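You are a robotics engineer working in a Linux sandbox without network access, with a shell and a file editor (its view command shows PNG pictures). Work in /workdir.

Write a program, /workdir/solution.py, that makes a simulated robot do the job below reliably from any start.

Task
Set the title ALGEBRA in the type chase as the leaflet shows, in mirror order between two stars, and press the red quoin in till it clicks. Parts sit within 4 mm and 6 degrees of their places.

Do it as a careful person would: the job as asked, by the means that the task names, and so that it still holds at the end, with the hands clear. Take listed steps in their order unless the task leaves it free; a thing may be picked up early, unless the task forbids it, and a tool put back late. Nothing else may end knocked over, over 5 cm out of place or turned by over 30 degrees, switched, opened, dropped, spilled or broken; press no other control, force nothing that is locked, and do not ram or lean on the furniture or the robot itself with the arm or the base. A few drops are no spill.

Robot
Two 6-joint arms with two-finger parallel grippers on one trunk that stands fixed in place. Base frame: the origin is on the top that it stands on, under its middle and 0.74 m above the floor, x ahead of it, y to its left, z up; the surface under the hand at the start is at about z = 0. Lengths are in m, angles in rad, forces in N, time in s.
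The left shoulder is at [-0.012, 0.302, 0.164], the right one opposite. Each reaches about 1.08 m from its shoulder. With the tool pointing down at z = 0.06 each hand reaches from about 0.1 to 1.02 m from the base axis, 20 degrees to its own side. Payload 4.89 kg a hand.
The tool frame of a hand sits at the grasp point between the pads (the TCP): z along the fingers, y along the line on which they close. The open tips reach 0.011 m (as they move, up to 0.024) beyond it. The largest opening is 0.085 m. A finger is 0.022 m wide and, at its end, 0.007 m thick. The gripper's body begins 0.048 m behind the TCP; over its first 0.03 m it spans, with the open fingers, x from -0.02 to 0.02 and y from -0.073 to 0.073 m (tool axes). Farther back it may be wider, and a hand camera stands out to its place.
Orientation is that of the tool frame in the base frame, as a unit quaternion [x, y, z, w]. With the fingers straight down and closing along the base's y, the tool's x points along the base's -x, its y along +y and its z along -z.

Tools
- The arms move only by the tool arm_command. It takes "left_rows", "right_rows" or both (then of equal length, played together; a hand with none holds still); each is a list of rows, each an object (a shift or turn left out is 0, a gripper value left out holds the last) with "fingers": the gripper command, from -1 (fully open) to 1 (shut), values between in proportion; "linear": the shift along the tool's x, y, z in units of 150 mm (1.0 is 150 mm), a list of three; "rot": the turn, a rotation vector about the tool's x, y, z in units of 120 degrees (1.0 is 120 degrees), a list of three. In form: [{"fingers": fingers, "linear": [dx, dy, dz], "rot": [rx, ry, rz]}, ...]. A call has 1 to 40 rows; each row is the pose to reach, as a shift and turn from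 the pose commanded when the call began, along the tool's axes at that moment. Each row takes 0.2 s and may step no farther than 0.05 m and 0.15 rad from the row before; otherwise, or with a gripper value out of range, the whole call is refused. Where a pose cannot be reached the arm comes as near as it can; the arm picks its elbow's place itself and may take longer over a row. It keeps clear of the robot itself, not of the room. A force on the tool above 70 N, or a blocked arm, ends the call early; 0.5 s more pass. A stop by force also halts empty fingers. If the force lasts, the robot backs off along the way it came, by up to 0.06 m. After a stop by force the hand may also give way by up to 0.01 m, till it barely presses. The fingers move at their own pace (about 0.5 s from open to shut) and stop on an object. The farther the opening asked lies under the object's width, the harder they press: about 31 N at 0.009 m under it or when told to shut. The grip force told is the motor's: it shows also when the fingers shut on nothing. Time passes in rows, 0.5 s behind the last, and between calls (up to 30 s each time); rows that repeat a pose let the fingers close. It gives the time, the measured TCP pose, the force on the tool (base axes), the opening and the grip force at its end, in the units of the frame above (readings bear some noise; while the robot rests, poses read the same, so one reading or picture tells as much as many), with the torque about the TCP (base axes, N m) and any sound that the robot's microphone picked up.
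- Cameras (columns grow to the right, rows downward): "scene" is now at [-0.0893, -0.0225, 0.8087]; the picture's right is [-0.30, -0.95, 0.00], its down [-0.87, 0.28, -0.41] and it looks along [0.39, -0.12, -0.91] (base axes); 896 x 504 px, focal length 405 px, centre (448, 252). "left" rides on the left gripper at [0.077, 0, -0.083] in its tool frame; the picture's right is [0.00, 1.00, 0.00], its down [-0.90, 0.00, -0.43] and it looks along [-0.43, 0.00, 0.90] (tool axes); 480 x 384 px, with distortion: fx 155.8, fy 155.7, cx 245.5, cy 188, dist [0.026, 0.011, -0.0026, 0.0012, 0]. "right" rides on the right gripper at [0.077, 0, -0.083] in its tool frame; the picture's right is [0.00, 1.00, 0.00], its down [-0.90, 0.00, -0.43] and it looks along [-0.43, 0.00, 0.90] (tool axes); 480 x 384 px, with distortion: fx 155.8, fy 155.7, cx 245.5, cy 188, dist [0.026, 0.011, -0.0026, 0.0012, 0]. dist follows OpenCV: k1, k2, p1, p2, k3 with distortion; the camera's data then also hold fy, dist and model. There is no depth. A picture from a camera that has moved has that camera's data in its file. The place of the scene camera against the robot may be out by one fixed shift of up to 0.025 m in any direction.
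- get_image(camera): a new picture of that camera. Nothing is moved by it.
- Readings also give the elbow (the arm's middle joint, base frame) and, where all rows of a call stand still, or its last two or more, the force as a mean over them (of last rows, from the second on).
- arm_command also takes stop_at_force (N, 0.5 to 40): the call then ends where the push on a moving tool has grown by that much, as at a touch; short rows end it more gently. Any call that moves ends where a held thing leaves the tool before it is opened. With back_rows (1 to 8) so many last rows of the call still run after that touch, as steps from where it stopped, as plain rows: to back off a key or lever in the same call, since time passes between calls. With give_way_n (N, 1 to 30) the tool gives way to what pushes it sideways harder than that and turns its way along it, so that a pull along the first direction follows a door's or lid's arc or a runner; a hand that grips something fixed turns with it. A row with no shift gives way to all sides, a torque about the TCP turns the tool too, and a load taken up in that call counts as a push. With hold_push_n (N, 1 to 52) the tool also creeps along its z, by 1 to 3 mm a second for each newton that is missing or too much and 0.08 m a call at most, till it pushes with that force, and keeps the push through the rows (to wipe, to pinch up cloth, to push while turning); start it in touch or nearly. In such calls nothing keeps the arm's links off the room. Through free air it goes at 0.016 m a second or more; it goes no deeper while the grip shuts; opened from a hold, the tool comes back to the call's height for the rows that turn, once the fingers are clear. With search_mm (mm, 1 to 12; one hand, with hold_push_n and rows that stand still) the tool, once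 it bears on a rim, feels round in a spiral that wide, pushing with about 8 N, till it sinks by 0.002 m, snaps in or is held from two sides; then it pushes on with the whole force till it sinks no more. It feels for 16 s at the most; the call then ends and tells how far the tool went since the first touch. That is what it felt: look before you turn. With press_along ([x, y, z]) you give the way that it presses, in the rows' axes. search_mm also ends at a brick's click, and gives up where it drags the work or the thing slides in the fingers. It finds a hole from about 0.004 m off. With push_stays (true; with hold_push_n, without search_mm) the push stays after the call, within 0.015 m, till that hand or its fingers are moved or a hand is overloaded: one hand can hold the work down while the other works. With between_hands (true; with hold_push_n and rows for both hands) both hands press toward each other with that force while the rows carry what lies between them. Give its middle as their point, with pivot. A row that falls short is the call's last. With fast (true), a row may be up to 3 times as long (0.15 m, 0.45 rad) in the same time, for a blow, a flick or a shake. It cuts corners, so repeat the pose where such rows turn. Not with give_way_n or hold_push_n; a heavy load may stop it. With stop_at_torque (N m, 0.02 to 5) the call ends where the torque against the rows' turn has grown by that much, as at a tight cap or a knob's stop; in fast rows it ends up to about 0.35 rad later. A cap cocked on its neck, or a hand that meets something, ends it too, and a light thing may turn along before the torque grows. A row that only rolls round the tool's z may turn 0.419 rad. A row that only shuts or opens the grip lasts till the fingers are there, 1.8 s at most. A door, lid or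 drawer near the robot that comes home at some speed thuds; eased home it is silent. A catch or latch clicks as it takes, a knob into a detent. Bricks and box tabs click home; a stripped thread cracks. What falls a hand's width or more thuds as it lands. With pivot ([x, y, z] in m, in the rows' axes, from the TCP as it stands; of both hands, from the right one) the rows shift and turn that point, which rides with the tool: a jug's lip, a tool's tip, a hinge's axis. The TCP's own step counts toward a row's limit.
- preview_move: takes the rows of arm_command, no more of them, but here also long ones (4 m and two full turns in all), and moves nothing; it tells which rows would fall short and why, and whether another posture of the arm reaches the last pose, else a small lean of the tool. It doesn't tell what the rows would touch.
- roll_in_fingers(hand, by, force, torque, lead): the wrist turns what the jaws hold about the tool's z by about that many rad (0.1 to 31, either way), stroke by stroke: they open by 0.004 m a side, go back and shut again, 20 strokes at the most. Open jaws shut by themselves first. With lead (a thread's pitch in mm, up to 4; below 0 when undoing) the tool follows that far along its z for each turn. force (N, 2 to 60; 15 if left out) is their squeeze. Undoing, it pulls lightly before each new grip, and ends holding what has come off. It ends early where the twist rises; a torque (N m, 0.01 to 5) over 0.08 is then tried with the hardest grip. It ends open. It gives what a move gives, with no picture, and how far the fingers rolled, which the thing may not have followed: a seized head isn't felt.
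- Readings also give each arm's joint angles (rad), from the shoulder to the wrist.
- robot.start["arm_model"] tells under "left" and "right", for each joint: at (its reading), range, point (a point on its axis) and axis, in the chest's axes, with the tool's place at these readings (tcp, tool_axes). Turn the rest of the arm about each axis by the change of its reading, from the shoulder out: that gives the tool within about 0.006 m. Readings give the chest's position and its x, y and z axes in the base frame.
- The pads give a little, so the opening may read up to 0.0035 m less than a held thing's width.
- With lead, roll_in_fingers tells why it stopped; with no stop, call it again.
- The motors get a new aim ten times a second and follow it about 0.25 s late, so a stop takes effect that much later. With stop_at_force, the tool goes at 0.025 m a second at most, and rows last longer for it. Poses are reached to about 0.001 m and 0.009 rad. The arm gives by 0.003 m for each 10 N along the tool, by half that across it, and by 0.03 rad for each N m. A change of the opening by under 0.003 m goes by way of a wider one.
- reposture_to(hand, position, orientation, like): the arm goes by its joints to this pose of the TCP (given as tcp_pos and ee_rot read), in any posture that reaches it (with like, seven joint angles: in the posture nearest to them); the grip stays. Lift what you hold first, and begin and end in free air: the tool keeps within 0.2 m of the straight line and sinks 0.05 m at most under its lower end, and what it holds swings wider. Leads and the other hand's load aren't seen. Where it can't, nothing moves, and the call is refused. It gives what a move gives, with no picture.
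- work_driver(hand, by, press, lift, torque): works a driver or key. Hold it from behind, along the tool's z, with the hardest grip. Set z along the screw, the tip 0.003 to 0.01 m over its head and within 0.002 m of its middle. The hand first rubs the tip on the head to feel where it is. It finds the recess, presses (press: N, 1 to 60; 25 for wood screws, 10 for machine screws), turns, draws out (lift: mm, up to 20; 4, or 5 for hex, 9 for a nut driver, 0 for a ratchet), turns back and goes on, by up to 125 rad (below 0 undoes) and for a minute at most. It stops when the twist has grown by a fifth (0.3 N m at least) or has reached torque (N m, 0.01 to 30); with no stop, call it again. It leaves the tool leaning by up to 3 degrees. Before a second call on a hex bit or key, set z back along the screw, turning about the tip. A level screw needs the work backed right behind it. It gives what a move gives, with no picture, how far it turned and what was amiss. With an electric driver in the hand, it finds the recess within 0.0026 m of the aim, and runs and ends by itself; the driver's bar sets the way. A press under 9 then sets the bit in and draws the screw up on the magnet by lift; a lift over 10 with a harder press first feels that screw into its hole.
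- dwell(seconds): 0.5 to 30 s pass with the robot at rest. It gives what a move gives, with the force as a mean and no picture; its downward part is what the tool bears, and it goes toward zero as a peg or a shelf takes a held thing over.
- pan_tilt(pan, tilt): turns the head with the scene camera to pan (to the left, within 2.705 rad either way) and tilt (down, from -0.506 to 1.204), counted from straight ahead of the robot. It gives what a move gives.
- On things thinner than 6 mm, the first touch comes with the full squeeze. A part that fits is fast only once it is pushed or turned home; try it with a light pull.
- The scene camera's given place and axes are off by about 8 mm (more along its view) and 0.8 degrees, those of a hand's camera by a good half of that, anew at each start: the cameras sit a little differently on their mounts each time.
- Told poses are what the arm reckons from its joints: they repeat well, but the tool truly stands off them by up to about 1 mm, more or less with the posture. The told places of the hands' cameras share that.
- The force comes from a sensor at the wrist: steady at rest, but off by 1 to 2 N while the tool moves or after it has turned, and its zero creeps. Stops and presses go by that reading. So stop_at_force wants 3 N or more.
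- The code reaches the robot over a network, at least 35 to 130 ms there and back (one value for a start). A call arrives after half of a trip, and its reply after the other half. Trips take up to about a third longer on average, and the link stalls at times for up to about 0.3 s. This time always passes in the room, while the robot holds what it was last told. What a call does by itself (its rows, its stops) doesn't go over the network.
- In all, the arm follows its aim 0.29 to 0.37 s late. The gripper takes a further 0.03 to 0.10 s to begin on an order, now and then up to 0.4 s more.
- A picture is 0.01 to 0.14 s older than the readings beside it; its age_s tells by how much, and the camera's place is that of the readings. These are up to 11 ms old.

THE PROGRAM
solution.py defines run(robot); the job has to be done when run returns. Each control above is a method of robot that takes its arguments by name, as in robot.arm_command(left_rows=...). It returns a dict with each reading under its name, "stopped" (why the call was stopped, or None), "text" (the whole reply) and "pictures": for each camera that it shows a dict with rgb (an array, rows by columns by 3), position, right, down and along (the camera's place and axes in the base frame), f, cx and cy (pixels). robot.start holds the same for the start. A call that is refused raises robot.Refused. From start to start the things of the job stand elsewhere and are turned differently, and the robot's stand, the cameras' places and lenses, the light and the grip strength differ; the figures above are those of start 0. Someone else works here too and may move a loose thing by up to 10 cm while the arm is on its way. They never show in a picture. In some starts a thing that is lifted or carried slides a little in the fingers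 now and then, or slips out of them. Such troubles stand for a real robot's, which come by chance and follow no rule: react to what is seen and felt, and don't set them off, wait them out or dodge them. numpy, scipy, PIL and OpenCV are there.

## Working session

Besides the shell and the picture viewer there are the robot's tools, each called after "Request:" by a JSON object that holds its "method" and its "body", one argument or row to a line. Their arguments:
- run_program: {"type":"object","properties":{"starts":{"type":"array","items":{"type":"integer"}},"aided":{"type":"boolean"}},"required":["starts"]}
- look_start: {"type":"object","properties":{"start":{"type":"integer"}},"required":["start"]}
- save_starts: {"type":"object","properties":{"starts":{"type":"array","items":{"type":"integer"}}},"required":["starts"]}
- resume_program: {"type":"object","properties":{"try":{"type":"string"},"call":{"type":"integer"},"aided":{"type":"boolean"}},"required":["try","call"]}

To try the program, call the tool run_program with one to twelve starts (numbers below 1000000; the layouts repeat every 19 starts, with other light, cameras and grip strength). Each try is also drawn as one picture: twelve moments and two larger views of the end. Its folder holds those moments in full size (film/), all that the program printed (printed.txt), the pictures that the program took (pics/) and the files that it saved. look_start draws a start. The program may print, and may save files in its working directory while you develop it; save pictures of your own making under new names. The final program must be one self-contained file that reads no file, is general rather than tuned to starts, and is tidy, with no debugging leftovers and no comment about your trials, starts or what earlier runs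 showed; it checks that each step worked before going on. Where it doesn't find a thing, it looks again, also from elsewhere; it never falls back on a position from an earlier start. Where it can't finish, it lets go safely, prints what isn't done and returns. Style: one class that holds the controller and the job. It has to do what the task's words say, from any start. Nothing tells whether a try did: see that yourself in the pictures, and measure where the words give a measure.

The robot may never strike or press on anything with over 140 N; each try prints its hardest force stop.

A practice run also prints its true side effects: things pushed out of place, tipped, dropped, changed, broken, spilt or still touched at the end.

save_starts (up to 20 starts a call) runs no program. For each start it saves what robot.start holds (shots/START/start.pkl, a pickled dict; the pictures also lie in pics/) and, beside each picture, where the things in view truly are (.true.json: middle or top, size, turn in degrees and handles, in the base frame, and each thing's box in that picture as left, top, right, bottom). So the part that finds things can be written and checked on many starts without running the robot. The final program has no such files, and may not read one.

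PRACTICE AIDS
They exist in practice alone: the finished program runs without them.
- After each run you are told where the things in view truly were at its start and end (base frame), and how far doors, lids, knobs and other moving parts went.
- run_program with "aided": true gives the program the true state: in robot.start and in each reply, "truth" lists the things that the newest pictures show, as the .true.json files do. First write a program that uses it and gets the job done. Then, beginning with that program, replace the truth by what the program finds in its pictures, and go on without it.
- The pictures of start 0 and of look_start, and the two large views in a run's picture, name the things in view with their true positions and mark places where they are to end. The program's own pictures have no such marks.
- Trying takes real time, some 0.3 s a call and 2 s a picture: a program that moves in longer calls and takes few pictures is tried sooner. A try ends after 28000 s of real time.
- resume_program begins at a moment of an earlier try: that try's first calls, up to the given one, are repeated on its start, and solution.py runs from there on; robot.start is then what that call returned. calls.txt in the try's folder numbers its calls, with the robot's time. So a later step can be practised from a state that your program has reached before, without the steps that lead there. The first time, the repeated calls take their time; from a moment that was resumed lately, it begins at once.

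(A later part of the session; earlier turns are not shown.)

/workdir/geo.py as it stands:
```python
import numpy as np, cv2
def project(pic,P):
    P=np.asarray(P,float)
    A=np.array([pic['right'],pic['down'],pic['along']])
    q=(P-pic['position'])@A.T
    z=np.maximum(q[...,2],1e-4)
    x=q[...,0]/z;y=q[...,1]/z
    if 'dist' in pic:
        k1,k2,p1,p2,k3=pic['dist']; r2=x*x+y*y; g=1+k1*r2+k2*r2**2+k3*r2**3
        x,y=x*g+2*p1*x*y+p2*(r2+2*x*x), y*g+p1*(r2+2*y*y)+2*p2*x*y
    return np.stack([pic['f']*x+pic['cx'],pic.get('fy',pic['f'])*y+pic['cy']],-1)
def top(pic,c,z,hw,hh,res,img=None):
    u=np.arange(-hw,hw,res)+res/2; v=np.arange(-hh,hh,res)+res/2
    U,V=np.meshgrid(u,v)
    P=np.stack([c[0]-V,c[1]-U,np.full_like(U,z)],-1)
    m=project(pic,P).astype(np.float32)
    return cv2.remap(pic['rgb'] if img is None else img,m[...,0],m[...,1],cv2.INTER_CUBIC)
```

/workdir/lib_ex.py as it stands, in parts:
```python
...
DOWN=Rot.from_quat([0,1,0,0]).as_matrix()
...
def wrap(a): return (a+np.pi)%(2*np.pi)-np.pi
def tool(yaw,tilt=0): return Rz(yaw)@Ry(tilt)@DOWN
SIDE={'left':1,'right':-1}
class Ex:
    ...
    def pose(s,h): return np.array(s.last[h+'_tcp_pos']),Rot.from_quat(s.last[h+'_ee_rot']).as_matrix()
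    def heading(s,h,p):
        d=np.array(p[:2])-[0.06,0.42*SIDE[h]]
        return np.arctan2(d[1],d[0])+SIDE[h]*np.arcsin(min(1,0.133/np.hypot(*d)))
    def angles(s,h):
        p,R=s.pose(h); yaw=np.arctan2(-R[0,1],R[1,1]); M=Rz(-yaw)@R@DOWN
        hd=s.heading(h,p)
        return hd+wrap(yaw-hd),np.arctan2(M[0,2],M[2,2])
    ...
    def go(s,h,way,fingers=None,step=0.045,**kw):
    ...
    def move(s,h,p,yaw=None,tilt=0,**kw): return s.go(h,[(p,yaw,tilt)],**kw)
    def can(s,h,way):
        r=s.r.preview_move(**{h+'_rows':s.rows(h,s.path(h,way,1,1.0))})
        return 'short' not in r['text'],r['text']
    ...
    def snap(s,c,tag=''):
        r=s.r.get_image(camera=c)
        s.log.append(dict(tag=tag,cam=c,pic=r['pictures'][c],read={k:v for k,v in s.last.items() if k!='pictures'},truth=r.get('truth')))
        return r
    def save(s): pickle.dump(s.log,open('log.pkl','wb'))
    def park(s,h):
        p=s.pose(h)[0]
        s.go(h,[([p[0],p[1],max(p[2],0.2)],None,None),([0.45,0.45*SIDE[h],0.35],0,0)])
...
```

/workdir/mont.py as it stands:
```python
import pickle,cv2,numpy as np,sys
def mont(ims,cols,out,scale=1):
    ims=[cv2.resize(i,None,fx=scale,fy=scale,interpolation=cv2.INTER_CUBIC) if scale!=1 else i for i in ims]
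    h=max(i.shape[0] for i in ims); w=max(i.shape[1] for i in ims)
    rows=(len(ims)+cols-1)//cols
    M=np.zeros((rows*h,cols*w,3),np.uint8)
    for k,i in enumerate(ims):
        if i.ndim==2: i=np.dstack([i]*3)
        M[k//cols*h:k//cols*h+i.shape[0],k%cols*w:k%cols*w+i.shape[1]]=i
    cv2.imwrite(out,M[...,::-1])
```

```bash
cd /workdir; python3 - <<'EOF'
s=open('lib_ex.py').read()
a=s.index("    def angles"); b=s.index("    def go(")
s=s[:a]+'''    def split(s,h,p,R):
        z=-R[:,2]; ax=np.cross([0,0,1.],z); n=np.linalg.norm(ax)
        lean=ax*(np.arctan2(n,z[2])/n if n>1e-9 else 1)
        M=Rot.from_rotvec(-lean).as_matrix()@R@DOWN
        hd=s.heading(h,p)
        return lean,hd+wrap(np.arctan2(M[1,0],M[0,0])-hd)
    def rows(s,h,poses):
        p0,R0=s.pose(h)
        return [dict(linear=list(R0.T@(p-p0)/0.15),rot=list(Rot.from_matrix(R0.T@R).as_rotvec()/np.radians(120))) for p,R in poses]
    def path(s,h,way,step=0.045,turn=0.13):
        p0,R0=s.pose(h); l0,y0=s.split(h,p0,R0); out=[]
        for p,yaw,t in way:
            p=np.array(p,float)
            l,y=(l0,y0) if yaw is None else s.split(h,p,tool(yaw,t))
            n=max(1,int(np.ceil(max(np.linalg.norm(p-p0)/step,np.hypot(abs(y-y0),np.linalg.norm(l-l0))*1.1/turn))))
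            out+=[(p0+(p-p0)*k/n,Rot.from_rotvec(l0+(l-l0)*k/n).as_matrix()@tool(y0+(y-y0)*k/n)) for k in range(1,n+1)]
            p0,y0,l0=p,y,l
        return out+[out[-1]]*(2 if step<1 else 0)
'''+s[b:]
open('lib_ex.py','w').write(s)
EOF
cat lib_ex.py > solution.py; cat >> solution.py <<'EOF'
CAM=np.array([0.077,0,-0.083])
def look(e,h,pt,yaw,tilt,tag,z=0.078,ahead=0.0):
    """camera above pt, less `ahead` along the yaw"""
    R=tool(yaw,tilt); p=np.array([pt[0],pt[1],0])-R@CAM-ahead*np.array([np.cos(yaw),np.sin(yaw),0]); p[2]=z
    rr=np.hypot(*((p-0.3*R[:,2])[:2]-[0.06,0.42*SIDE[h]]))
    if rr<0.24 or abs(wrap(yaw-e.heading(h,p)))>2.9 or p[0]>0.5: return False
    if not e.can(h,[(p,yaw,tilt)])[0]: return False
    e.move(h,p,yaw,tilt); e.snap(h,tag); return True
def run(robot):
    e=Ex(robot)
    e.park('left'); e.park('right'); robot.pan_tilt(pan=0,tilt=1.15)
    T=list({(t['name'],tuple(t['centre'])):t for t in robot.start['truth']+e.snap('scene','scene')['truth']}.values())
    for h in SIDE:
        s=SIDE[h]
        for x,y in ((0.42,0.33),(0.36,0.10),(0.27,0.16)):
            e.move(h,[x,y*s,0.20],0); r=e.snap(h,'over')
            T=list({(t['name'],tuple(t['centre'])):t for t in T+r['truth']}.values())
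        b=[t for t in T if t['name']=='cream work board']; c=[t for t in T if t['name']=='type chase']
        if c: ch=np.array(c[0]['centre'])
        elif b: ch=np.array(b[0]['centre'])-[0.02,0,0]
        else: ch=np.array([t for t in T if t['name']=='brass p letter'][0]['centre'])+[-0.044,0.17,0]
        e.move(h,[ch[0],ch[1],0.12],0)
        for yaw,tilt,z,ah in((0,0,0.075,0.01),(-1.57,0,0.10,0.05),(1.57,0,0.10,0.05),(-2.4*s,0,0.10,0.02),(0.7*s,-0.45,0.09,0.06),(-0.7*s,0.35,0.12,-0.03)):
            look(e,h,ch,yaw,tilt,'cal',z,ah)
        parts=[t for t in T if t['name'].startswith(('brass','star','quoin')) and (t['centre'][1]>0)==(s>0)]
        parts.sort(key=lambda t:t['centre'][1]*s)
        for t in parts:
            c=np.array(t['centre']); rad=np.arctan2(c[1]-0.42*s,c[0]-0.06)
            if t['tilt']:
                for k in range(4):
                    yaw=rad+k*np.pi/2+(0.5*s if k==2 else 0)
                    for tilt,ah in((0,0.07),(0.4,0.03),(-0.4,0.10)):
                        if look(e,h,c,yaw,tilt,'lying',0.075,ah): break
            else:
                for yaw,tilt,ah in((rad+1.5*s,0,0),(rad,0,0),(rad,0.45,-0.02)):
                    if look(e,h,c,yaw,tilt,'part',0.075,ah): break
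        p=e.pose(h)[0]; e.move(h,[max(p[0],0.36),p[1],0.15]); e.park(h)
    e.log.append(dict(tag='truth',truth=T))
    e.save()
EOF
```

```text
(no output)
```

Request:
{"method": "run_program", "body": {
  "starts": [2,3,4,5,6,8,10,11,15,16,18,9],
  "aided": true
}}

```text
start 2: the program ran to its end; ended at 106 s after 92 calls; force stops 0; side effects: none; picture: runs/008_start2/film.png
truly, at the start (base frame, m): star ornament middle [0.346, -0.067, 0.024], turned 127.0 degrees; brass a letter middle [0.321, -0.11, 0.024], turned 124.0 degrees; brass b letter middle [0.242, 0.268, 0.028], turned -170.0 degrees; brass e letter middle [0.339, -0.198, 0.024], turned 144.0 degrees; brass g letter middle [0.116, 0.065, 0.024], turned 126.0 degrees; brass l letter middle [0.376, 0.006, 0.024], turned 169.0 degrees; brass a letter middle [0.316, -0.003, 0.024], turned -33.0 degrees; star ornament middle [0.152, 0.312, 0.024], turned -55.0 degrees; quoin middle [0.227, -0.265, 0.033], turned 50.0 degrees; leaflet middle [0.551, 0.02, 0.133], turned -90.0 degrees
truly, at the end (base frame, m): star ornament middle [0.346, -0.067, 0.024], turned 127.0 degrees; brass a letter middle [0.321, -0.11, 0.024], turned 124.0 degrees; brass r letter middle [0.17, -0.396, 0.011], turned -10.0 degrees; brass b letter middle [0.242, 0.268, 0.028], turned -170.0 degrees; brass e letter middle [0.339, -0.198, 0.024], turned 144.0 degrees; brass g letter middle [0.116, 0.065, 0.024], turned 126.0 degrees; brass l letter middle [0.376, 0.006, 0.024], turned 169.0 degrees; brass a letter middle [0.316, -0.003, 0.024], turned -33.0 degrees; star ornament middle [0.152, 0.312, 0.024], turned -55.0 degrees; quoin middle [0.227, -0.265, 0.033], turned 50.0 degrees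; yellow duster middle [0.413, -0.693, 0.024], its own corners [[0.32, -0.665, 0.007], [0.354, -0.715, 0.006], [0.465, -0.772, 0.006], [0.42, -0.592, 0.016]], 25% lying open; brass p letter middle [0.281, -0.197, 0.028], turned -92.0 degrees; rag tray middle [0.287, -0.682, 0.007], turned -90.0 degrees

start 3: the program ran to its end; ended at 110 s after 101 calls; force stops 0; side effects: none; picture: runs/008_start3/film.png
truly, at the start (base frame, m): star ornament middle [0.339, -0.282, 0.024], turned 95.0 degrees; brass a letter middle [0.172, -0.034, 0.024], turned 18.0 degrees; brass r letter middle [0.34, -0.097, 0.024], turned -88.0 degrees; brass b letter middle [0.324, 0.003, 0.024], turned -108.0 degrees; brass e letter middle [0.13, -0.069, 0.024], turned -40.0 degrees; brass g letter middle [0.26, 0.351, 0.012], turned -14.0 degrees; brass l letter middle [0.312, 0.33, 0.007], turned 75.0 degrees; brass a letter middle [0.116, 0.2, 0.024], turned -29.0 degrees; star ornament middle [0.157, 0.069, 0.024], turned -30.0 degrees; quoin middle [0.242, -0.245, 0.033], turned -17.0 degrees; leaflet middle [0.527, -0.084, 0.133], turned -90.0 degrees; brass p letter middle [0.281, -0.197, 0.028], turned -92.0 degrees; brass f letter middle [0.213, 0.143, 0.028], turned -90.0 degrees; cream work board middle [0.257, -0.027, 0.011], turned -90.0 degrees; type chase middle [0.237, -0.027, 0.021], turned -90.0 degrees
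truly, at the end (base frame, m): star ornament middle [0.339, -0.282, 0.024], turned 95.0 degrees; brass a letter middle [0.172, -0.034, 0.024], turned 18.0 degrees; brass r letter middle [0.34, -0.097, 0.024], turned -88.0 degrees; brass b letter middle [0.324, 0.003, 0.024], turned -108.0 degrees; brass e letter middle [0.13, -0.069, 0.024], turned -40.0 degrees; brass g letter middle [0.26, 0.351, 0.012], turned -14.0 degrees; brass l letter middle [0.312, 0.33, 0.007], turned 75.0 degrees; brass a letter middle [0.116, 0.2, 0.024], turned -29.0 degrees; star ornament middle [0.157, 0.069, 0.024], turned -30.0 degrees; quoin middle [0.242, -0.245, 0.033], turned -17.0 degrees; yellow duster middle [0.413, -0.693, 0.024], its own corners [[0.32, -0.665, 0.007], [0.354, -0.715, 0.006], [0.465, -0.772, 0.006], [0.42, -0.592, 0.016]], 25% lying open; brass p letter middle [0.281, -0.197, 0.028], turned -92.0 degrees; rag tray middle [0.287, -0.682, 0.007], turned -90.0 degrees

start 4: the program ran to its end; ended at 110 s after 93 calls; force stops 0; side effects: none; picture: runs/008_start4/film.png
truly, at the start (base frame, m): star ornament middle [0.351, -0.006, 0.024], turned 108.0 degrees; brass a letter middle [0.336, -0.311, 0.024], turned 0.0 degrees; brass r letter middle [0.196, -0.111, 0.024], turned 126.0 degrees; brass b letter middle [0.185, 0.39, 0.008], turned 166.0 degrees; brass e letter middle [0.182, -0.17, 0.024], turned 89.0 degrees; brass g letter middle [0.195, 0.307, 0.024], turned -16.0 degrees; brass l letter middle [0.351, -0.085, 0.024], turned 42.0 degrees; brass a letter middle [0.43, 0.139, 0.024], turned 31.0 degrees; star ornament middle [0.19, 0.082, 0.024], turned 142.0 degrees; quoin middle [0.263, -0.202, 0.033],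 turned -90.0 degrees; leaflet middle [0.586, -0.001, 0.133], turned -93.0 degrees; brass f letter middle [0.263, 0.193, 0.028], turned -90.0 degrees; cream work board middle [0.307, 0.023, 0.011], turned -90.0 degrees; type chase middle [0.287, 0.023, 0.021], turned -90.0 degrees; brass p letter middle [0.331, -0.147, 0.028], turned -92.0 degrees
truly, at the end (base frame, m): star ornament middle [0.351, -0.006, 0.024], turned 108.0 degrees; brass a letter middle [0.336, -0.311, 0.024], turned 0.0 degrees; brass r letter middle [0.196, -0.111, 0.024], turned 126.0 degrees; brass b letter middle [0.185, 0.39, 0.008], turned 166.0 degrees; brass e letter middle [0.182, -0.17, 0.024], turned 89.0 degrees; brass g letter middle [0.195, 0.307, 0.024], turned -16.0 degrees; brass l letter middle [0.351, -0.085, 0.024], turned 42.0 degrees; brass a letter middle [0.43, 0.139, 0.024], turned 31.0 degrees; star ornament middle [0.19, 0.082, 0.024], turned 142.0 degrees; quoin middle [0.263, -0.202, 0.033], turned -90.0 degrees; yellow duster middle [0.464, -0.643, 0.024], its own corners [[0.371, -0.615, 0.007], [0.405, -0.665, 0.006], [0.515, -0.721, 0.006], [0.47, -0.542, 0.016]], 25% lying open; rag tray middle [0.337, -0.632, 0.007], turned -90.0 degrees; blue paste cloth middle [0.232, -0.62, 0.027], its own corners [[0.294, -0.62, 0.015], [0.252, -0.696, 0.006], [0.301, -0.654, 0.006], [0.192, -0.529, 0.001]], 20% lying open

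start 5: the program ran to its end; ended at 114 s after 95 calls; force stops 0; side effects: none; picture: runs/008_start5/film.png
truly, at the start (base frame, m): star ornament middle [0.265, -0.093, 0.024], turned -93.0 degrees; brass a letter middle [0.219, -0.034, 0.024], turned -62.0 degrees; brass r letter middle [0.461, -0.119, 0.024], turned -60.0 degrees; brass b letter middle [0.439, -0.083, 0.024], turned -82.0 degrees; brass e letter middle [0.282, -0.4, 0.012], turned -1.0 degrees; brass g letter middle [0.472, 0.09, 0.024], turned 56.0 degrees; brass l letter middle [0.447, 0.338, 0.007], turned -121.0 degrees; brass a letter middle [0.357, 0.329, 0.012], turned 92.0 degrees; star ornament middle [0.426, 0.02, 0.024], turned -169.0 degrees; quoin middle [0.347, -0.201, 0.033], turned -4.0 degrees; leaflet middle [0.628, -0.07, 0.133], turned -91.0 degrees; brass f letter middle [0.313, 0.143, 0.028], turned -90.0 degrees; brass p letter middle [0.381, -0.197, 0.028], turned -92.0 degrees; type chase middle [0.337, -0.027, 0.021], turned -90.0 degrees; cream work board middle [0.357, -0.027, 0.011], turned -90.0 degrees
truly, at the end (base frame, m): star ornament middle [0.265, -0.093, 0.024], turned -93.0 degrees; brass a letter middle [0.219, -0.034, 0.024], turned -62.0 degrees; brass r letter middle [0.461, -0.119, 0.024], turned -60.0 degrees; brass b letter middle [0.439, -0.083, 0.024], turned -82.0 degrees; brass e letter middle [0.282, -0.4, 0.012], turned -1.0 degrees; brass g letter middle [0.472, 0.09, 0.024], turned 56.0 degrees; brass l letter middle [0.447, 0.338, 0.007], turned -121.0 degrees; brass a letter middle [0.357, 0.329, 0.012], turned 92.0 degrees; star ornament middle [0.426, 0.02, 0.024], turned -169.0 degrees; quoin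 middle [0.347, -0.201, 0.033], turned -4.0 degrees; yellow duster middle [0.514, -0.693, 0.024], its own corners [[0.421, -0.665, 0.007], [0.455, -0.715, 0.006], [0.565, -0.771, 0.006], [0.52, -0.592, 0.016]], 25% lying open; brass p letter middle [0.381, -0.197, 0.028], turned -92.0 degrees; rag tray middle [0.387, -0.682, 0.007], turned -90.0 degrees; blue paste cloth middle [0.282, -0.67, 0.027], its own corners [[0.344, -0.67, 0.015], [0.302, -0.746, 0.006], [0.351, -0.704, 0.006], [0.242, -0.579, 0.001]], 20% lying open

start 6: the program ran to its end; ended at 119 s after 99 calls; force stops 0; side effects: none; picture: runs/008_start6/film.png
truly, at the start (base frame, m): star ornament middle [0.454, -0.094, 0.024], turned 66.0 degrees; brass a letter middle [0.398, -0.255, 0.028], turned -129.0 degrees; brass r letter middle [0.37, -0.348, 0.009], turned -27.0 degrees; brass b letter middle [0.451, -0.041, 0.024], turned -177.0 degrees; brass e letter middle [0.261, -0.235, 0.024], turned -3.0 degrees; brass g letter middle [0.241, 0.152, 0.024], turned -173.0 degrees; brass l letter middle [0.451, 0.302, 0.024], turned 97.0 degrees; brass a letter middle [0.404, 0.191, 0.028], turned -99.0 degrees; star ornament middle [0.477, 0.034, 0.024], turned -3.0 degrees; quoin middle [0.313, -0.202, 0.033], turned -90.0 degrees; leaflet middle [0.643, -0.045, 0.133], turned -91.0 degrees; yellow duster middle [0.514, -0.643, 0.024], its own corners [[0.421, -0.615, 0.007], [0.455, -0.665, 0.006], [0.565, -0.721, 0.006], [0.52, -0.542, 0.016]], 25% lying open; brass f letter middle [0.313, 0.193, 0.028], turned -90.0 degrees; type chase middle [0.337, 0.023, 0.021], turned -90.0 degrees; cream work board middle [0.357, 0.023, 0.011], turned -90.0 degrees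; rag tray middle [0.387, -0.632, 0.007], turned -90.0 degrees
truly, at the end (base frame, m): star ornament middle [0.454, -0.094, 0.024], turned 66.0 degrees; brass a letter middle [0.398, -0.255, 0.028], turned -129.0 degrees; brass r letter middle [0.37, -0.348, 0.009], turned -27.0 degrees; brass b letter middle [0.451, -0.041, 0.024], turned -177.0 degrees; brass e letter middle [0.261, -0.235, 0.024], turned -3.0 degrees; brass g letter middle [0.241, 0.152, 0.024], turned -173.0 degrees; brass l letter middle [0.451, 0.302, 0.024], turned 97.0 degrees; brass a letter middle [0.404, 0.191, 0.028], turned -99.0 degrees; star ornament middle [0.477, 0.034, 0.024], turned -3.0 degrees; quoin middle [0.313, -0.202, 0.033], turned -90.0 degrees; yellow duster middle [0.514, -0.643, 0.024], its own corners [[0.421, -0.615, 0.007], [0.455, -0.665, 0.006], [0.565, -0.721, 0.006], [0.52, -0.542, 0.016]], 25% lying open; rag tray middle [0.387, -0.632, 0.007], turned -90.0 degrees; blue paste cloth middle [0.282, -0.62, 0.027], its own corners [[0.344, -0.62, 0.015], [0.302, -0.696, 0.006], [0.351, -0.654, 0.006], [0.242, -0.529, 0.001]], 20% lying open; brass f letter middle [0.313, 0.193, 0.028], turned -90.0 degrees; brass p letter middle [0.381, -0.147, 0.028], turned -92.0 degrees

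start 8: the program ran to its end; ended at 119 s after 96 calls; force stops 0; side effects: none; picture: runs/008_start8/film.png
truly, at the start (base frame, m): star ornament middle [0.47, -0.402, 0.024], turned -99.0 degrees; brass a letter middle [0.48, -0.081, 0.024], turned -125.0 degrees; brass r letter middle [0.406, -0.444, 0.009], turned 89.0 degrees; brass b letter middle [0.37, 0.252, 0.024], turned -169.0 degrees; brass e letter middle [0.415, -0.058, 0.024], turned 76.0 degrees; brass g letter middle [0.388, 0.109, 0.028], turned -158.0 degrees; brass l letter middle [0.465, -0.201, 0.024], turned -20.0 degrees; brass a letter middle [0.262, 0.249, 0.024], turned -48.0 degrees; star ornament middle [0.452, -0.039, 0.024], turned 14.0 degrees; quoin middle [0.323, -0.263, 0.033], turned -42.0 degrees; leaflet middle [0.631, -0.119, 0.133], turned -90.0 degrees; type chase middle [0.337, -0.077, 0.021], turned -90.0 degrees; cream work board middle [0.357, -0.077, 0.011], turned -90.0 degrees; brass f letter middle [0.313, 0.093, 0.028], turned -90.0 degrees; brass p letter middle [0.381, -0.247, 0.028], turned -92.0 degrees; blue paste cloth middle [0.282, -0.72, 0.027], its own corners [[0.344, -0.72, 0.015], [0.302, -0.796, 0.006], [0.351, -0.754, 0.006], [0.242, -0.629, 0.001]], 20% lying open
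truly, at the end (base frame, m): star ornament middle [0.47, -0.402, 0.024], turned -99.0 degrees; brass a letter middle [0.48, -0.081, 0.024], turned -125.0 degrees; brass r letter middle [0.406, -0.444, 0.009], turned 89.0 degrees; brass b letter middle [0.37, 0.252, 0.024], turned -169.0 degrees; brass e letter middle [0.415, -0.058, 0.024], turned 76.0 degrees; brass g letter middle [0.388, 0.109, 0.028], turned -158.0 degrees; brass l letter middle [0.465, -0.201, 0.024], turned -20.0 degrees; brass a letter middle [0.262, 0.249, 0.024], turned -48.0 degrees; star ornament middle [0.452, -0.039, 0.024], turned 14.0 degrees; quoin middle [0.323, -0.263, 0.033], turned -42.0 degrees; brass p letter middle [0.381, -0.247, 0.028], turned -92.0 degrees; yellow duster middle [0.514, -0.743, 0.024], its own corners [[0.421, -0.715, 0.007], [0.455, -0.765, 0.006], [0.565, -0.821, 0.006], [0.52, -0.642, 0.016]], 25% lying open

start 10: the program ran to its end; ended at 116 s after 97 calls; force stops 0; side effects: none; picture: runs/008_start10/film.png
truly, at the start (base frame, m): star ornament middle [0.2, -0.231, 0.024], turned 106.0 degrees; brass a letter middle [0.218, 0.03, 0.024], turned -179.0 degrees; brass r letter middle [0.41, 0.048, 0.024], turned 27.0 degrees; brass b letter middle [0.281, 0.299, 0.024], turned 96.0 degrees; brass e letter middle [0.38, -0.15, 0.024], turned 4.0 degrees; brass g letter middle [0.296, 0.351, 0.012], turned 176.0 degrees; brass l letter middle [0.422, 0.241, 0.024], turned -154.0 degrees; brass a letter middle [0.358, 0.335, 0.009], turned -6.0 degrees; star ornament middle [0.388, -0.067, 0.024], turned -57.0 degrees; quoin middle [0.32, -0.271, 0.033], turned -173.0 degrees; leaflet middle [0.576, -0.012,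 0.133], turned -89.0 degrees; brass p letter middle [0.331, -0.197, 0.028], turned -92.0 degrees; brass f letter middle [0.263, 0.143, 0.028], turned -90.0 degrees; cream work board middle [0.307, -0.027, 0.011], turned -90.0 degrees; type chase middle [0.287, -0.027, 0.021], turned -90.0 degrees
truly, at the end (base frame, m): star ornament middle [0.2, -0.231, 0.024], turned 106.0 degrees; brass a letter middle [0.218, 0.03, 0.024], turned -179.0 degrees; brass r letter middle [0.41, 0.048, 0.024], turned 27.0 degrees; brass b letter middle [0.281, 0.299, 0.024], turned 96.0 degrees; brass e letter middle [0.38, -0.15, 0.024], turned 4.0 degrees; brass g letter middle [0.296, 0.351, 0.012], turned 176.0 degrees; brass l letter middle [0.422, 0.241, 0.024], turned -154.0 degrees; brass a letter middle [0.358, 0.335, 0.009], turned -6.0 degrees; star ornament middle [0.388, -0.067, 0.024], turned -57.0 degrees; quoin middle [0.32, -0.271, 0.033], turned -173.0 degrees; yellow duster middle [0.464, -0.693, 0.024], its own corners [[0.371, -0.665, 0.007], [0.405, -0.715, 0.006], [0.515, -0.771, 0.006], [0.47, -0.592, 0.016]], 25% lying open; brass p letter middle [0.331, -0.197, 0.028], turned -92.0 degrees; rag tray middle [0.337, -0.682, 0.007], turned -90.0 degrees; blue paste cloth middle [0.232, -0.67, 0.027], its own corners [[0.294, -0.67, 0.015], [0.252, -0.746, 0.006], [0.301, -0.704, 0.006], [0.192, -0.579, 0.001]], 20% lying open

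start 11: the program ran to its end; ended at 124 s after 96 calls; force stops 0; side effects: none; picture: runs/008_start11/film.png
truly, at the start (base frame, m): star ornament middle [0.435, -0.271, 0.024], turned -126.0 degrees; brass a letter middle [0.466, -0.189, 0.024], turned -36.0 degrees; brass r letter middle [0.3, -0.312, 0.024], turned -175.0 degrees; brass b letter middle [0.468, 0.135, 0.024], turned -11.0 degrees; brass e letter middle [0.364, -0.31, 0.024], turned 63.0 degrees; brass g letter middle [0.237, 0.109, 0.024], turned -130.0 degrees; brass l letter middle [0.328, 0.38, 0.007], turned -75.0 degrees; brass a letter middle [0.458, 0.243, 0.024], turned 23.0 degrees; star ornament middle [0.365, 0.189, 0.028], turned 64.0 degrees; quoin middle [0.326, -0.154, 0.033], turned 43.0 degrees; leaflet middle [0.637, 0.06, 0.133], turned -91.0 degrees; brass f letter middle [0.313, 0.193, 0.028], turned -90.0 degrees; cream work board middle [0.357, 0.023, 0.011], turned -90.0 degrees; type chase middle [0.337, 0.023, 0.021], turned -90.0 degrees; brass p letter middle [0.381, -0.147, 0.028], turned -92.0 degrees; yellow duster middle [0.513, -0.643, 0.024], its own corners [[0.42, -0.615, 0.007], [0.454, -0.665, 0.006], [0.565, -0.722, 0.006], [0.52, -0.542, 0.016]], 25% lying open
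truly, at the end (base frame, m): star ornament middle [0.435, -0.271, 0.024], turned -126.0 degrees; brass a letter middle [0.466, -0.189, 0.024], turned -36.0 degrees; brass r letter middle [0.3, -0.312, 0.024], turned -175.0 degrees; brass b letter middle [0.468, 0.135, 0.024], turned -11.0 degrees; brass e letter middle [0.364, -0.31, 0.024], turned 63.0 degrees; brass g letter middle [0.237, 0.109, 0.024], turned -130.0 degrees; brass l letter middle [0.328, 0.38, 0.007], turned -75.0 degrees; brass a letter middle [0.458, 0.243, 0.024], turned 23.0 degrees; star ornament middle [0.365, 0.189, 0.028], turned 64.0 degrees; quoin middle [0.326, -0.154, 0.033], turned 43.0 degrees; yellow duster middle [0.513, -0.643, 0.024], its own corners [[0.42, -0.615, 0.007], [0.454, -0.665, 0.006], [0.565, -0.722, 0.006], [0.52, -0.542, 0.016]], 25% lying open; rag tray middle [0.387, -0.632, 0.007], turned -90.0 degrees; blue paste cloth middle [0.282, -0.62, 0.027], its own corners [[0.343, -0.62, 0.015], [0.302, -0.696, 0.006], [0.351, -0.654, 0.006], [0.242, -0.529, 0.001]], 20% lying open; brass f letter middle [0.313, 0.193, 0.028], turned -90.0 degrees; brass p letter middle [0.381, -0.147, 0.028], turned -92.0 degrees

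start 15: the program ran to its end; ended at 113 s after 100 calls; force stops 0; side effects: none; picture: runs/008_start15/film.png
truly, at the start (base frame, m): star ornament middle [0.463, -0.117, 0.024], turned 39.0 degrees; brass a letter middle [0.26, -0.146, 0.024], turned -17.0 degrees; brass r letter middle [0.396, -0.384, 0.009], turned -95.0 degrees; brass b letter middle [0.277, 0.338, 0.008], turned 157.0 degrees; brass e letter middle [0.378, -0.261, 0.028], turned -143.0 degrees; brass g letter middle [0.474, 0.133, 0.024], turned -110.0 degrees; brass l letter middle [0.46, 0.0, 0.024], turned -130.0 degrees; brass a letter middle [0.451, 0.232, 0.024], turned 114.0 degrees; star ornament middle [0.257, 0.139, 0.024], turned -143.0 degrees; quoin middle [0.313, -0.252, 0.033], turned -90.0 degrees; leaflet middle [0.638, -0.011, 0.133], turned -88.0 degrees; brass f letter middle [0.313, 0.143, 0.028], turned -90.0 degrees; type chase middle [0.337, -0.027, 0.021], turned -90.0 degrees; cream work board middle [0.357, -0.027, 0.011], turned -90.0 degrees; yellow duster middle [0.514, -0.693, 0.024], its own corners [[0.421, -0.665, 0.007], [0.455, -0.715, 0.006], [0.565, -0.771, 0.006], [0.52, -0.592, 0.016]], 25% lying open; brass p letter middle [0.381, -0.197, 0.028], turned -92.0 degrees
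truly, at the end (base frame, m): star ornament middle [0.463, -0.117, 0.024], turned 39.0 degrees; brass a letter middle [0.26, -0.146, 0.024], turned -17.0 degrees; brass r letter middle [0.396, -0.384, 0.009], turned -95.0 degrees; brass b letter middle [0.277, 0.338, 0.008], turned 157.0 degrees; brass e letter middle [0.378, -0.261, 0.028], turned -143.0 degrees; brass g letter middle [0.474, 0.133, 0.024], turned -110.0 degrees; brass l letter middle [0.46, 0.0, 0.024], turned -130.0 degrees; brass a letter middle [0.451, 0.232, 0.024], turned 114.0 degrees; star ornament middle [0.257, 0.139, 0.024], turned -143.0 degrees; quoin middle [0.313, -0.252, 0.033], turned -90.0 degrees; yellow duster middle [0.514, -0.693, 0.024], its own corners [[0.421, -0.665, 0.007], [0.455, -0.715, 0.006], [0.565, -0.771, 0.006], [0.52, -0.592, 0.016]], 25% lying open; brass p letter middle [0.381, -0.197, 0.028], turned -92.0 degrees; rag tray middle [0.387, -0.682, 0.007], turned -90.0 degrees; blue paste cloth middle [0.282, -0.67, 0.027], its own corners [[0.344, -0.67, 0.015], [0.302, -0.746, 0.006], [0.351, -0.704, 0.006], [0.242, -0.579, 0.001]], 20% lying open

start 16: the program ran to its end; ended at 118 s after 102 calls; force stops 0; side effects: none; picture: runs/008_start16/film.png
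truly, at the start (base frame, m): star ornament middle [0.265, -0.027, 0.024], turned -138.0 degrees; brass a letter middle [0.243, -0.073, 0.024], turned 140.0 degrees; brass r letter middle [0.256, -0.145, 0.024], turned -48.0 degrees; brass b letter middle [0.252, 0.044, 0.024], turned -149.0 degrees; brass e letter middle [0.456, -0.259, 0.024], turned 82.0 degrees; brass g letter middle [0.379, 0.389, 0.01], turned 46.0 degrees; brass l letter middle [0.217, 0.174, 0.024], turned 82.0 degrees; brass a letter middle [0.22, 0.23, 0.024], turned 130.0 degrees; star ornament middle [0.457, -0.011, 0.024], turned 12.0 degrees; quoin middle [0.308, -0.169, 0.033], turned 0.0 degrees; leaflet middle [0.629, 0.066, 0.133], turned -92.0 degrees; brass f letter middle [0.313, 0.193, 0.028], turned -90.0 degrees; type chase middle [0.337, 0.023, 0.021], turned -90.0 degrees; cream work board middle [0.357, 0.023, 0.011], turned -90.0 degrees; yellow duster middle [0.514, -0.643, 0.024], its own corners [[0.421, -0.615, 0.007], [0.455, -0.665, 0.006], [0.565, -0.721, 0.006], [0.52, -0.542, 0.016]], 25% lying open
truly, at the end (base frame, m): star ornament middle [0.265, -0.027, 0.024], turned -138.0 degrees; brass a letter middle [0.243, -0.073, 0.024], turned 140.0 degrees; brass r letter middle [0.256, -0.145, 0.024], turned -48.0 degrees; brass b letter middle [0.252, 0.044, 0.024], turned -149.0 degrees; brass e letter middle [0.456, -0.259, 0.024], turned 82.0 degrees; brass g letter middle [0.379, 0.389, 0.01], turned 46.0 degrees; brass l letter middle [0.217, 0.174, 0.024], turned 82.0 degrees; brass a letter middle [0.22, 0.23, 0.024], turned 130.0 degrees; star ornament middle [0.457, -0.011, 0.024], turned 12.0 degrees; quoin middle [0.308, -0.169, 0.033], turned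 0.0 degrees; yellow duster middle [0.514, -0.643, 0.024], its own corners [[0.421, -0.615, 0.007], [0.455, -0.665, 0.006], [0.565, -0.721, 0.006], [0.52, -0.542, 0.016]], 25% lying open; rag tray middle [0.387, -0.632, 0.007], turned -90.0 degrees; blue paste cloth middle [0.282, -0.62, 0.027], its own corners [[0.344, -0.62, 0.015], [0.302, -0.696, 0.006], [0.351, -0.654, 0.006], [0.242, -0.529, 0.001]], 20% lying open; brass f letter middle [0.313, 0.193, 0.028], turned -90.0 degrees; brass p letter middle [0.381, -0.147, 0.028], turned -92.0 degrees

start 18: the program ran to its end; ended at 111 s after 95 calls; force stops 0; side effects: none; picture: runs/008_start18/film.png
truly, at the start (base frame, m): star ornament middle [0.235, -0.275, 0.012], turned 100.0 degrees; brass a letter middle [0.399, -0.244, 0.024], turned -19.0 degrees; brass r letter middle [0.414, 0.164, 0.024], turned -22.0 degrees; brass e letter middle [0.323, -0.302, 0.012], turned 15.0 degrees; brass g letter middle [0.294, 0.36, 0.028], turned 147.0 degrees; brass l letter middle [0.405, 0.306, 0.024], turned -54.0 degrees; brass a letter middle [0.366, 0.428, 0.012], turned -72.0 degrees; star ornament middle [0.2, 0.141, 0.024], turned -159.0 degrees; quoin middle [0.274, -0.09, 0.033], turned 104.0 degrees; leaflet middle [0.583, 0.006, 0.133], turned -90.0 degrees; brass p letter middle [0.331, -0.097, 0.028], turned -92.0 degrees
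truly, at the end (base frame, m): star ornament middle [0.235, -0.275, 0.012], turned 100.0 degrees; brass a letter middle [0.399, -0.244, 0.024], turned -19.0 degrees; brass r letter middle [0.414, 0.164, 0.024], turned -22.0 degrees; brass e letter middle [0.323, -0.302, 0.012], turned 15.0 degrees; brass g letter middle [0.294, 0.36, 0.028], turned 147.0 degrees; brass l letter middle [0.405, 0.306, 0.024], turned -54.0 degrees; brass a letter middle [0.366, 0.428, 0.012], turned -72.0 degrees; star ornament middle [0.2, 0.141, 0.024], turned -159.0 degrees; quoin middle [0.274, -0.09, 0.033], turned 104.0 degrees; yellow duster middle [0.463, -0.593, 0.024], its own corners [[0.37, -0.565, 0.007], [0.404, -0.615, 0.006], [0.515, -0.672, 0.006], [0.47, -0.492, 0.016]], 25% lying open; rag tray middle [0.337, -0.582, 0.007], turned -90.0 degrees; blue paste cloth middle [0.232, -0.57, 0.027], its own corners [[0.293, -0.57, 0.015], [0.252, -0.646, 0.006], [0.301, -0.604, 0.006], [0.192, -0.479, 0.001]], 20% lying open; brass f letter middle [0.263, 0.243, 0.028], turned -90.0 degrees

start 9: the program ran to its end; ended at 114 s after 95 calls; force stops 0; side effects: none; picture: runs/008_start9/film.png
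truly, at the start (base frame, m): star ornament middle [0.141, -0.184, 0.024], turned 30.0 degrees; brass a letter middle [0.328, 0.071, 0.024], turned 164.0 degrees; brass r letter middle [0.297, -0.364, 0.024], turned -14.0 degrees; brass b letter middle [0.364, 0.04, 0.024], turned -158.0 degrees; brass e letter middle [0.313, -0.052, 0.024], turned 2.0 degrees; brass g letter middle [0.254, 0.199, 0.028], turned 3.0 degrees; brass l letter middle [0.126, 0.169, 0.024], turned -93.0 degrees; brass a letter middle [0.325, 0.332, 0.012], turned -14.0 degrees; star ornament middle [0.134, 0.257, 0.024], turned -80.0 degrees; quoin middle [0.213, -0.252, 0.033], turned -90.0 degrees; leaflet middle [0.534, 0.005, 0.133], turned -87.0 degrees; brass p letter middle [0.281, -0.197, 0.028], turned -92.0 degrees; brass f letter middle [0.213, 0.143, 0.028], turned -90.0 degrees; type chase middle [0.237, -0.027, 0.021], turned -90.0 degrees; cream work board middle [0.257, -0.027, 0.011], turned -90.0 degrees
truly, at the end (base frame, m): star ornament middle [0.141, -0.184, 0.024], turned 30.0 degrees; brass a letter middle [0.328, 0.071, 0.024], turned 164.0 degrees; brass r letter middle [0.297, -0.364, 0.024], turned -14.0 degrees; brass b letter middle [0.364, 0.04, 0.024], turned -158.0 degrees; brass e letter middle [0.313, -0.052, 0.024], turned 2.0 degrees; brass g letter middle [0.254, 0.199, 0.028], turned 3.0 degrees; brass l letter middle [0.126, 0.169, 0.024], turned -93.0 degrees; brass a letter middle [0.325, 0.332, 0.012], turned -14.0 degrees; star ornament middle [0.134, 0.257, 0.024], turned -80.0 degrees; quoin middle [0.213, -0.252, 0.033], turned -90.0 degrees; yellow duster middle [0.414, -0.693, 0.024], its own corners [[0.321, -0.665, 0.007],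 [0.355, -0.715, 0.006], [0.465, -0.771, 0.006], [0.42, -0.592, 0.016]], 25% lying open; brass p letter middle [0.281, -0.197, 0.028], turned -92.0 degrees; rag tray middle [0.287, -0.682, 0.007], turned -90.0 degrees
```

```bash
cd /workdir
cat > data.py <<'EOF'
import pickle,glob,numpy as np
def load(s,run='008'):
    L=pickle.load(open(f'runs/{run}_start{s}/log.pkl','rb'))
    return L[:-1],L[-1]['truth']
STARTS=[2,3,4,5,6,8,9,10,11,15,16,18]
EOF
python3 -c "
from mont import *
from geo import *
from data import *
ims=[]
for s in STARTS:
    L,T=load(s)
    print(s,[sum(l['tag']==k and l['cam']==h for l in L) for h in('left','right') for k in('cal','part','lying')],len([t for t in T if t['name'].startswith(('brass','star','quoin'))]))
    for t in T:
        if t.get('tilt'):
            row=[]
            for l in L:
                if l['tag']=='lying' and np.linalg.norm(l['pic']['position'][:2]-t['centre'][:2])<0.12:
                    u,v=project(l['pic'],t['centre']); row.append(cv2.getRectSubPix(l['pic']['rgb'],(70,70),(u,v))[::-1,::-1])
            ims+=(row+[np.zeros((70,70,3),np.uint8)]*4)[:4]
mont(ims,8,'v/a.png',2.6)
"
```

```text
2 [5, 5, 0, 6, 6, 0] 12
3 [5, 5, 2, 6, 6, 0] 12
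4 [5, 4, 0, 6, 7, 0] 12
5 [5, 3, 2, 6, 6, 0] 12
6 [5, 4, 0, 6, 6, 3] 12
8 [5, 4, 0, 6, 5, 3] 12
9 [5, 7, 0, 6, 5, 0] 12
10 [5, 6, 3, 4, 5, 0] 12
11 [5, 4, 3, 6, 5, 0] 12
15 [5, 3, 2, 6, 5, 2] 12
16 [5, 4, 3, 6, 7, 0] 12
18 [5, 7, 0, 6, 5, 0] 12
```

View /workdir/v/a.png

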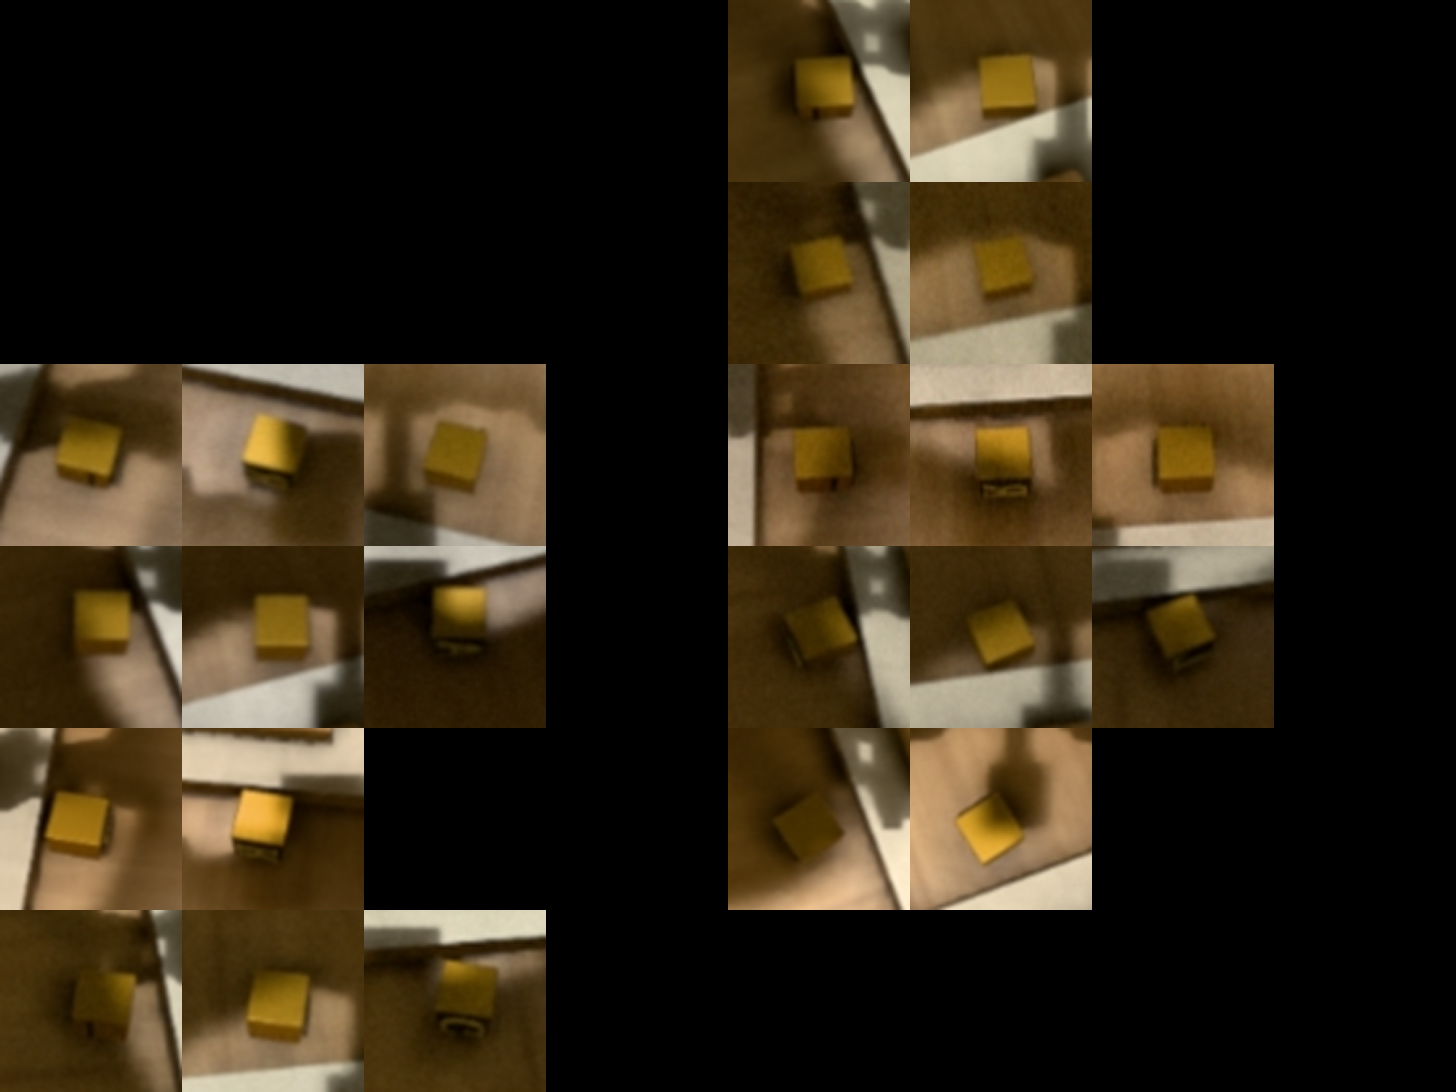

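```bash
cd /workdir; cat > t1.py <<'EOF'
from mont import *
from geo import *
from data import *
ims=[]
def feat(im):
    f=cv2.GaussianBlur(im.astype(np.float32),(0,0),1.0)
    lg=np.log(f+25)
    return lg[...,1]-0.45*lg[...,0]-0.55*lg[...,2]
for s,k in((4,1),(4,15),(11,1),(15,1),(8,1),(4,0)):
    L,T=load(s)
    l=L[k] if k<10 else [l for l in L if l['cam']=='right'][0]
    im=l['pic']['rgb']
    if k==0: im=im[130:370,200:680]
    else: im=im[:240][::-1,::-1]
    y=feat(im)
    ims+=[im,np.clip(y*500+40,0,255).astype(np.uint8)]
mont(ims,4,'v/a.png',1)
EOF
python3 t1.py
```

```text
(no output)
```

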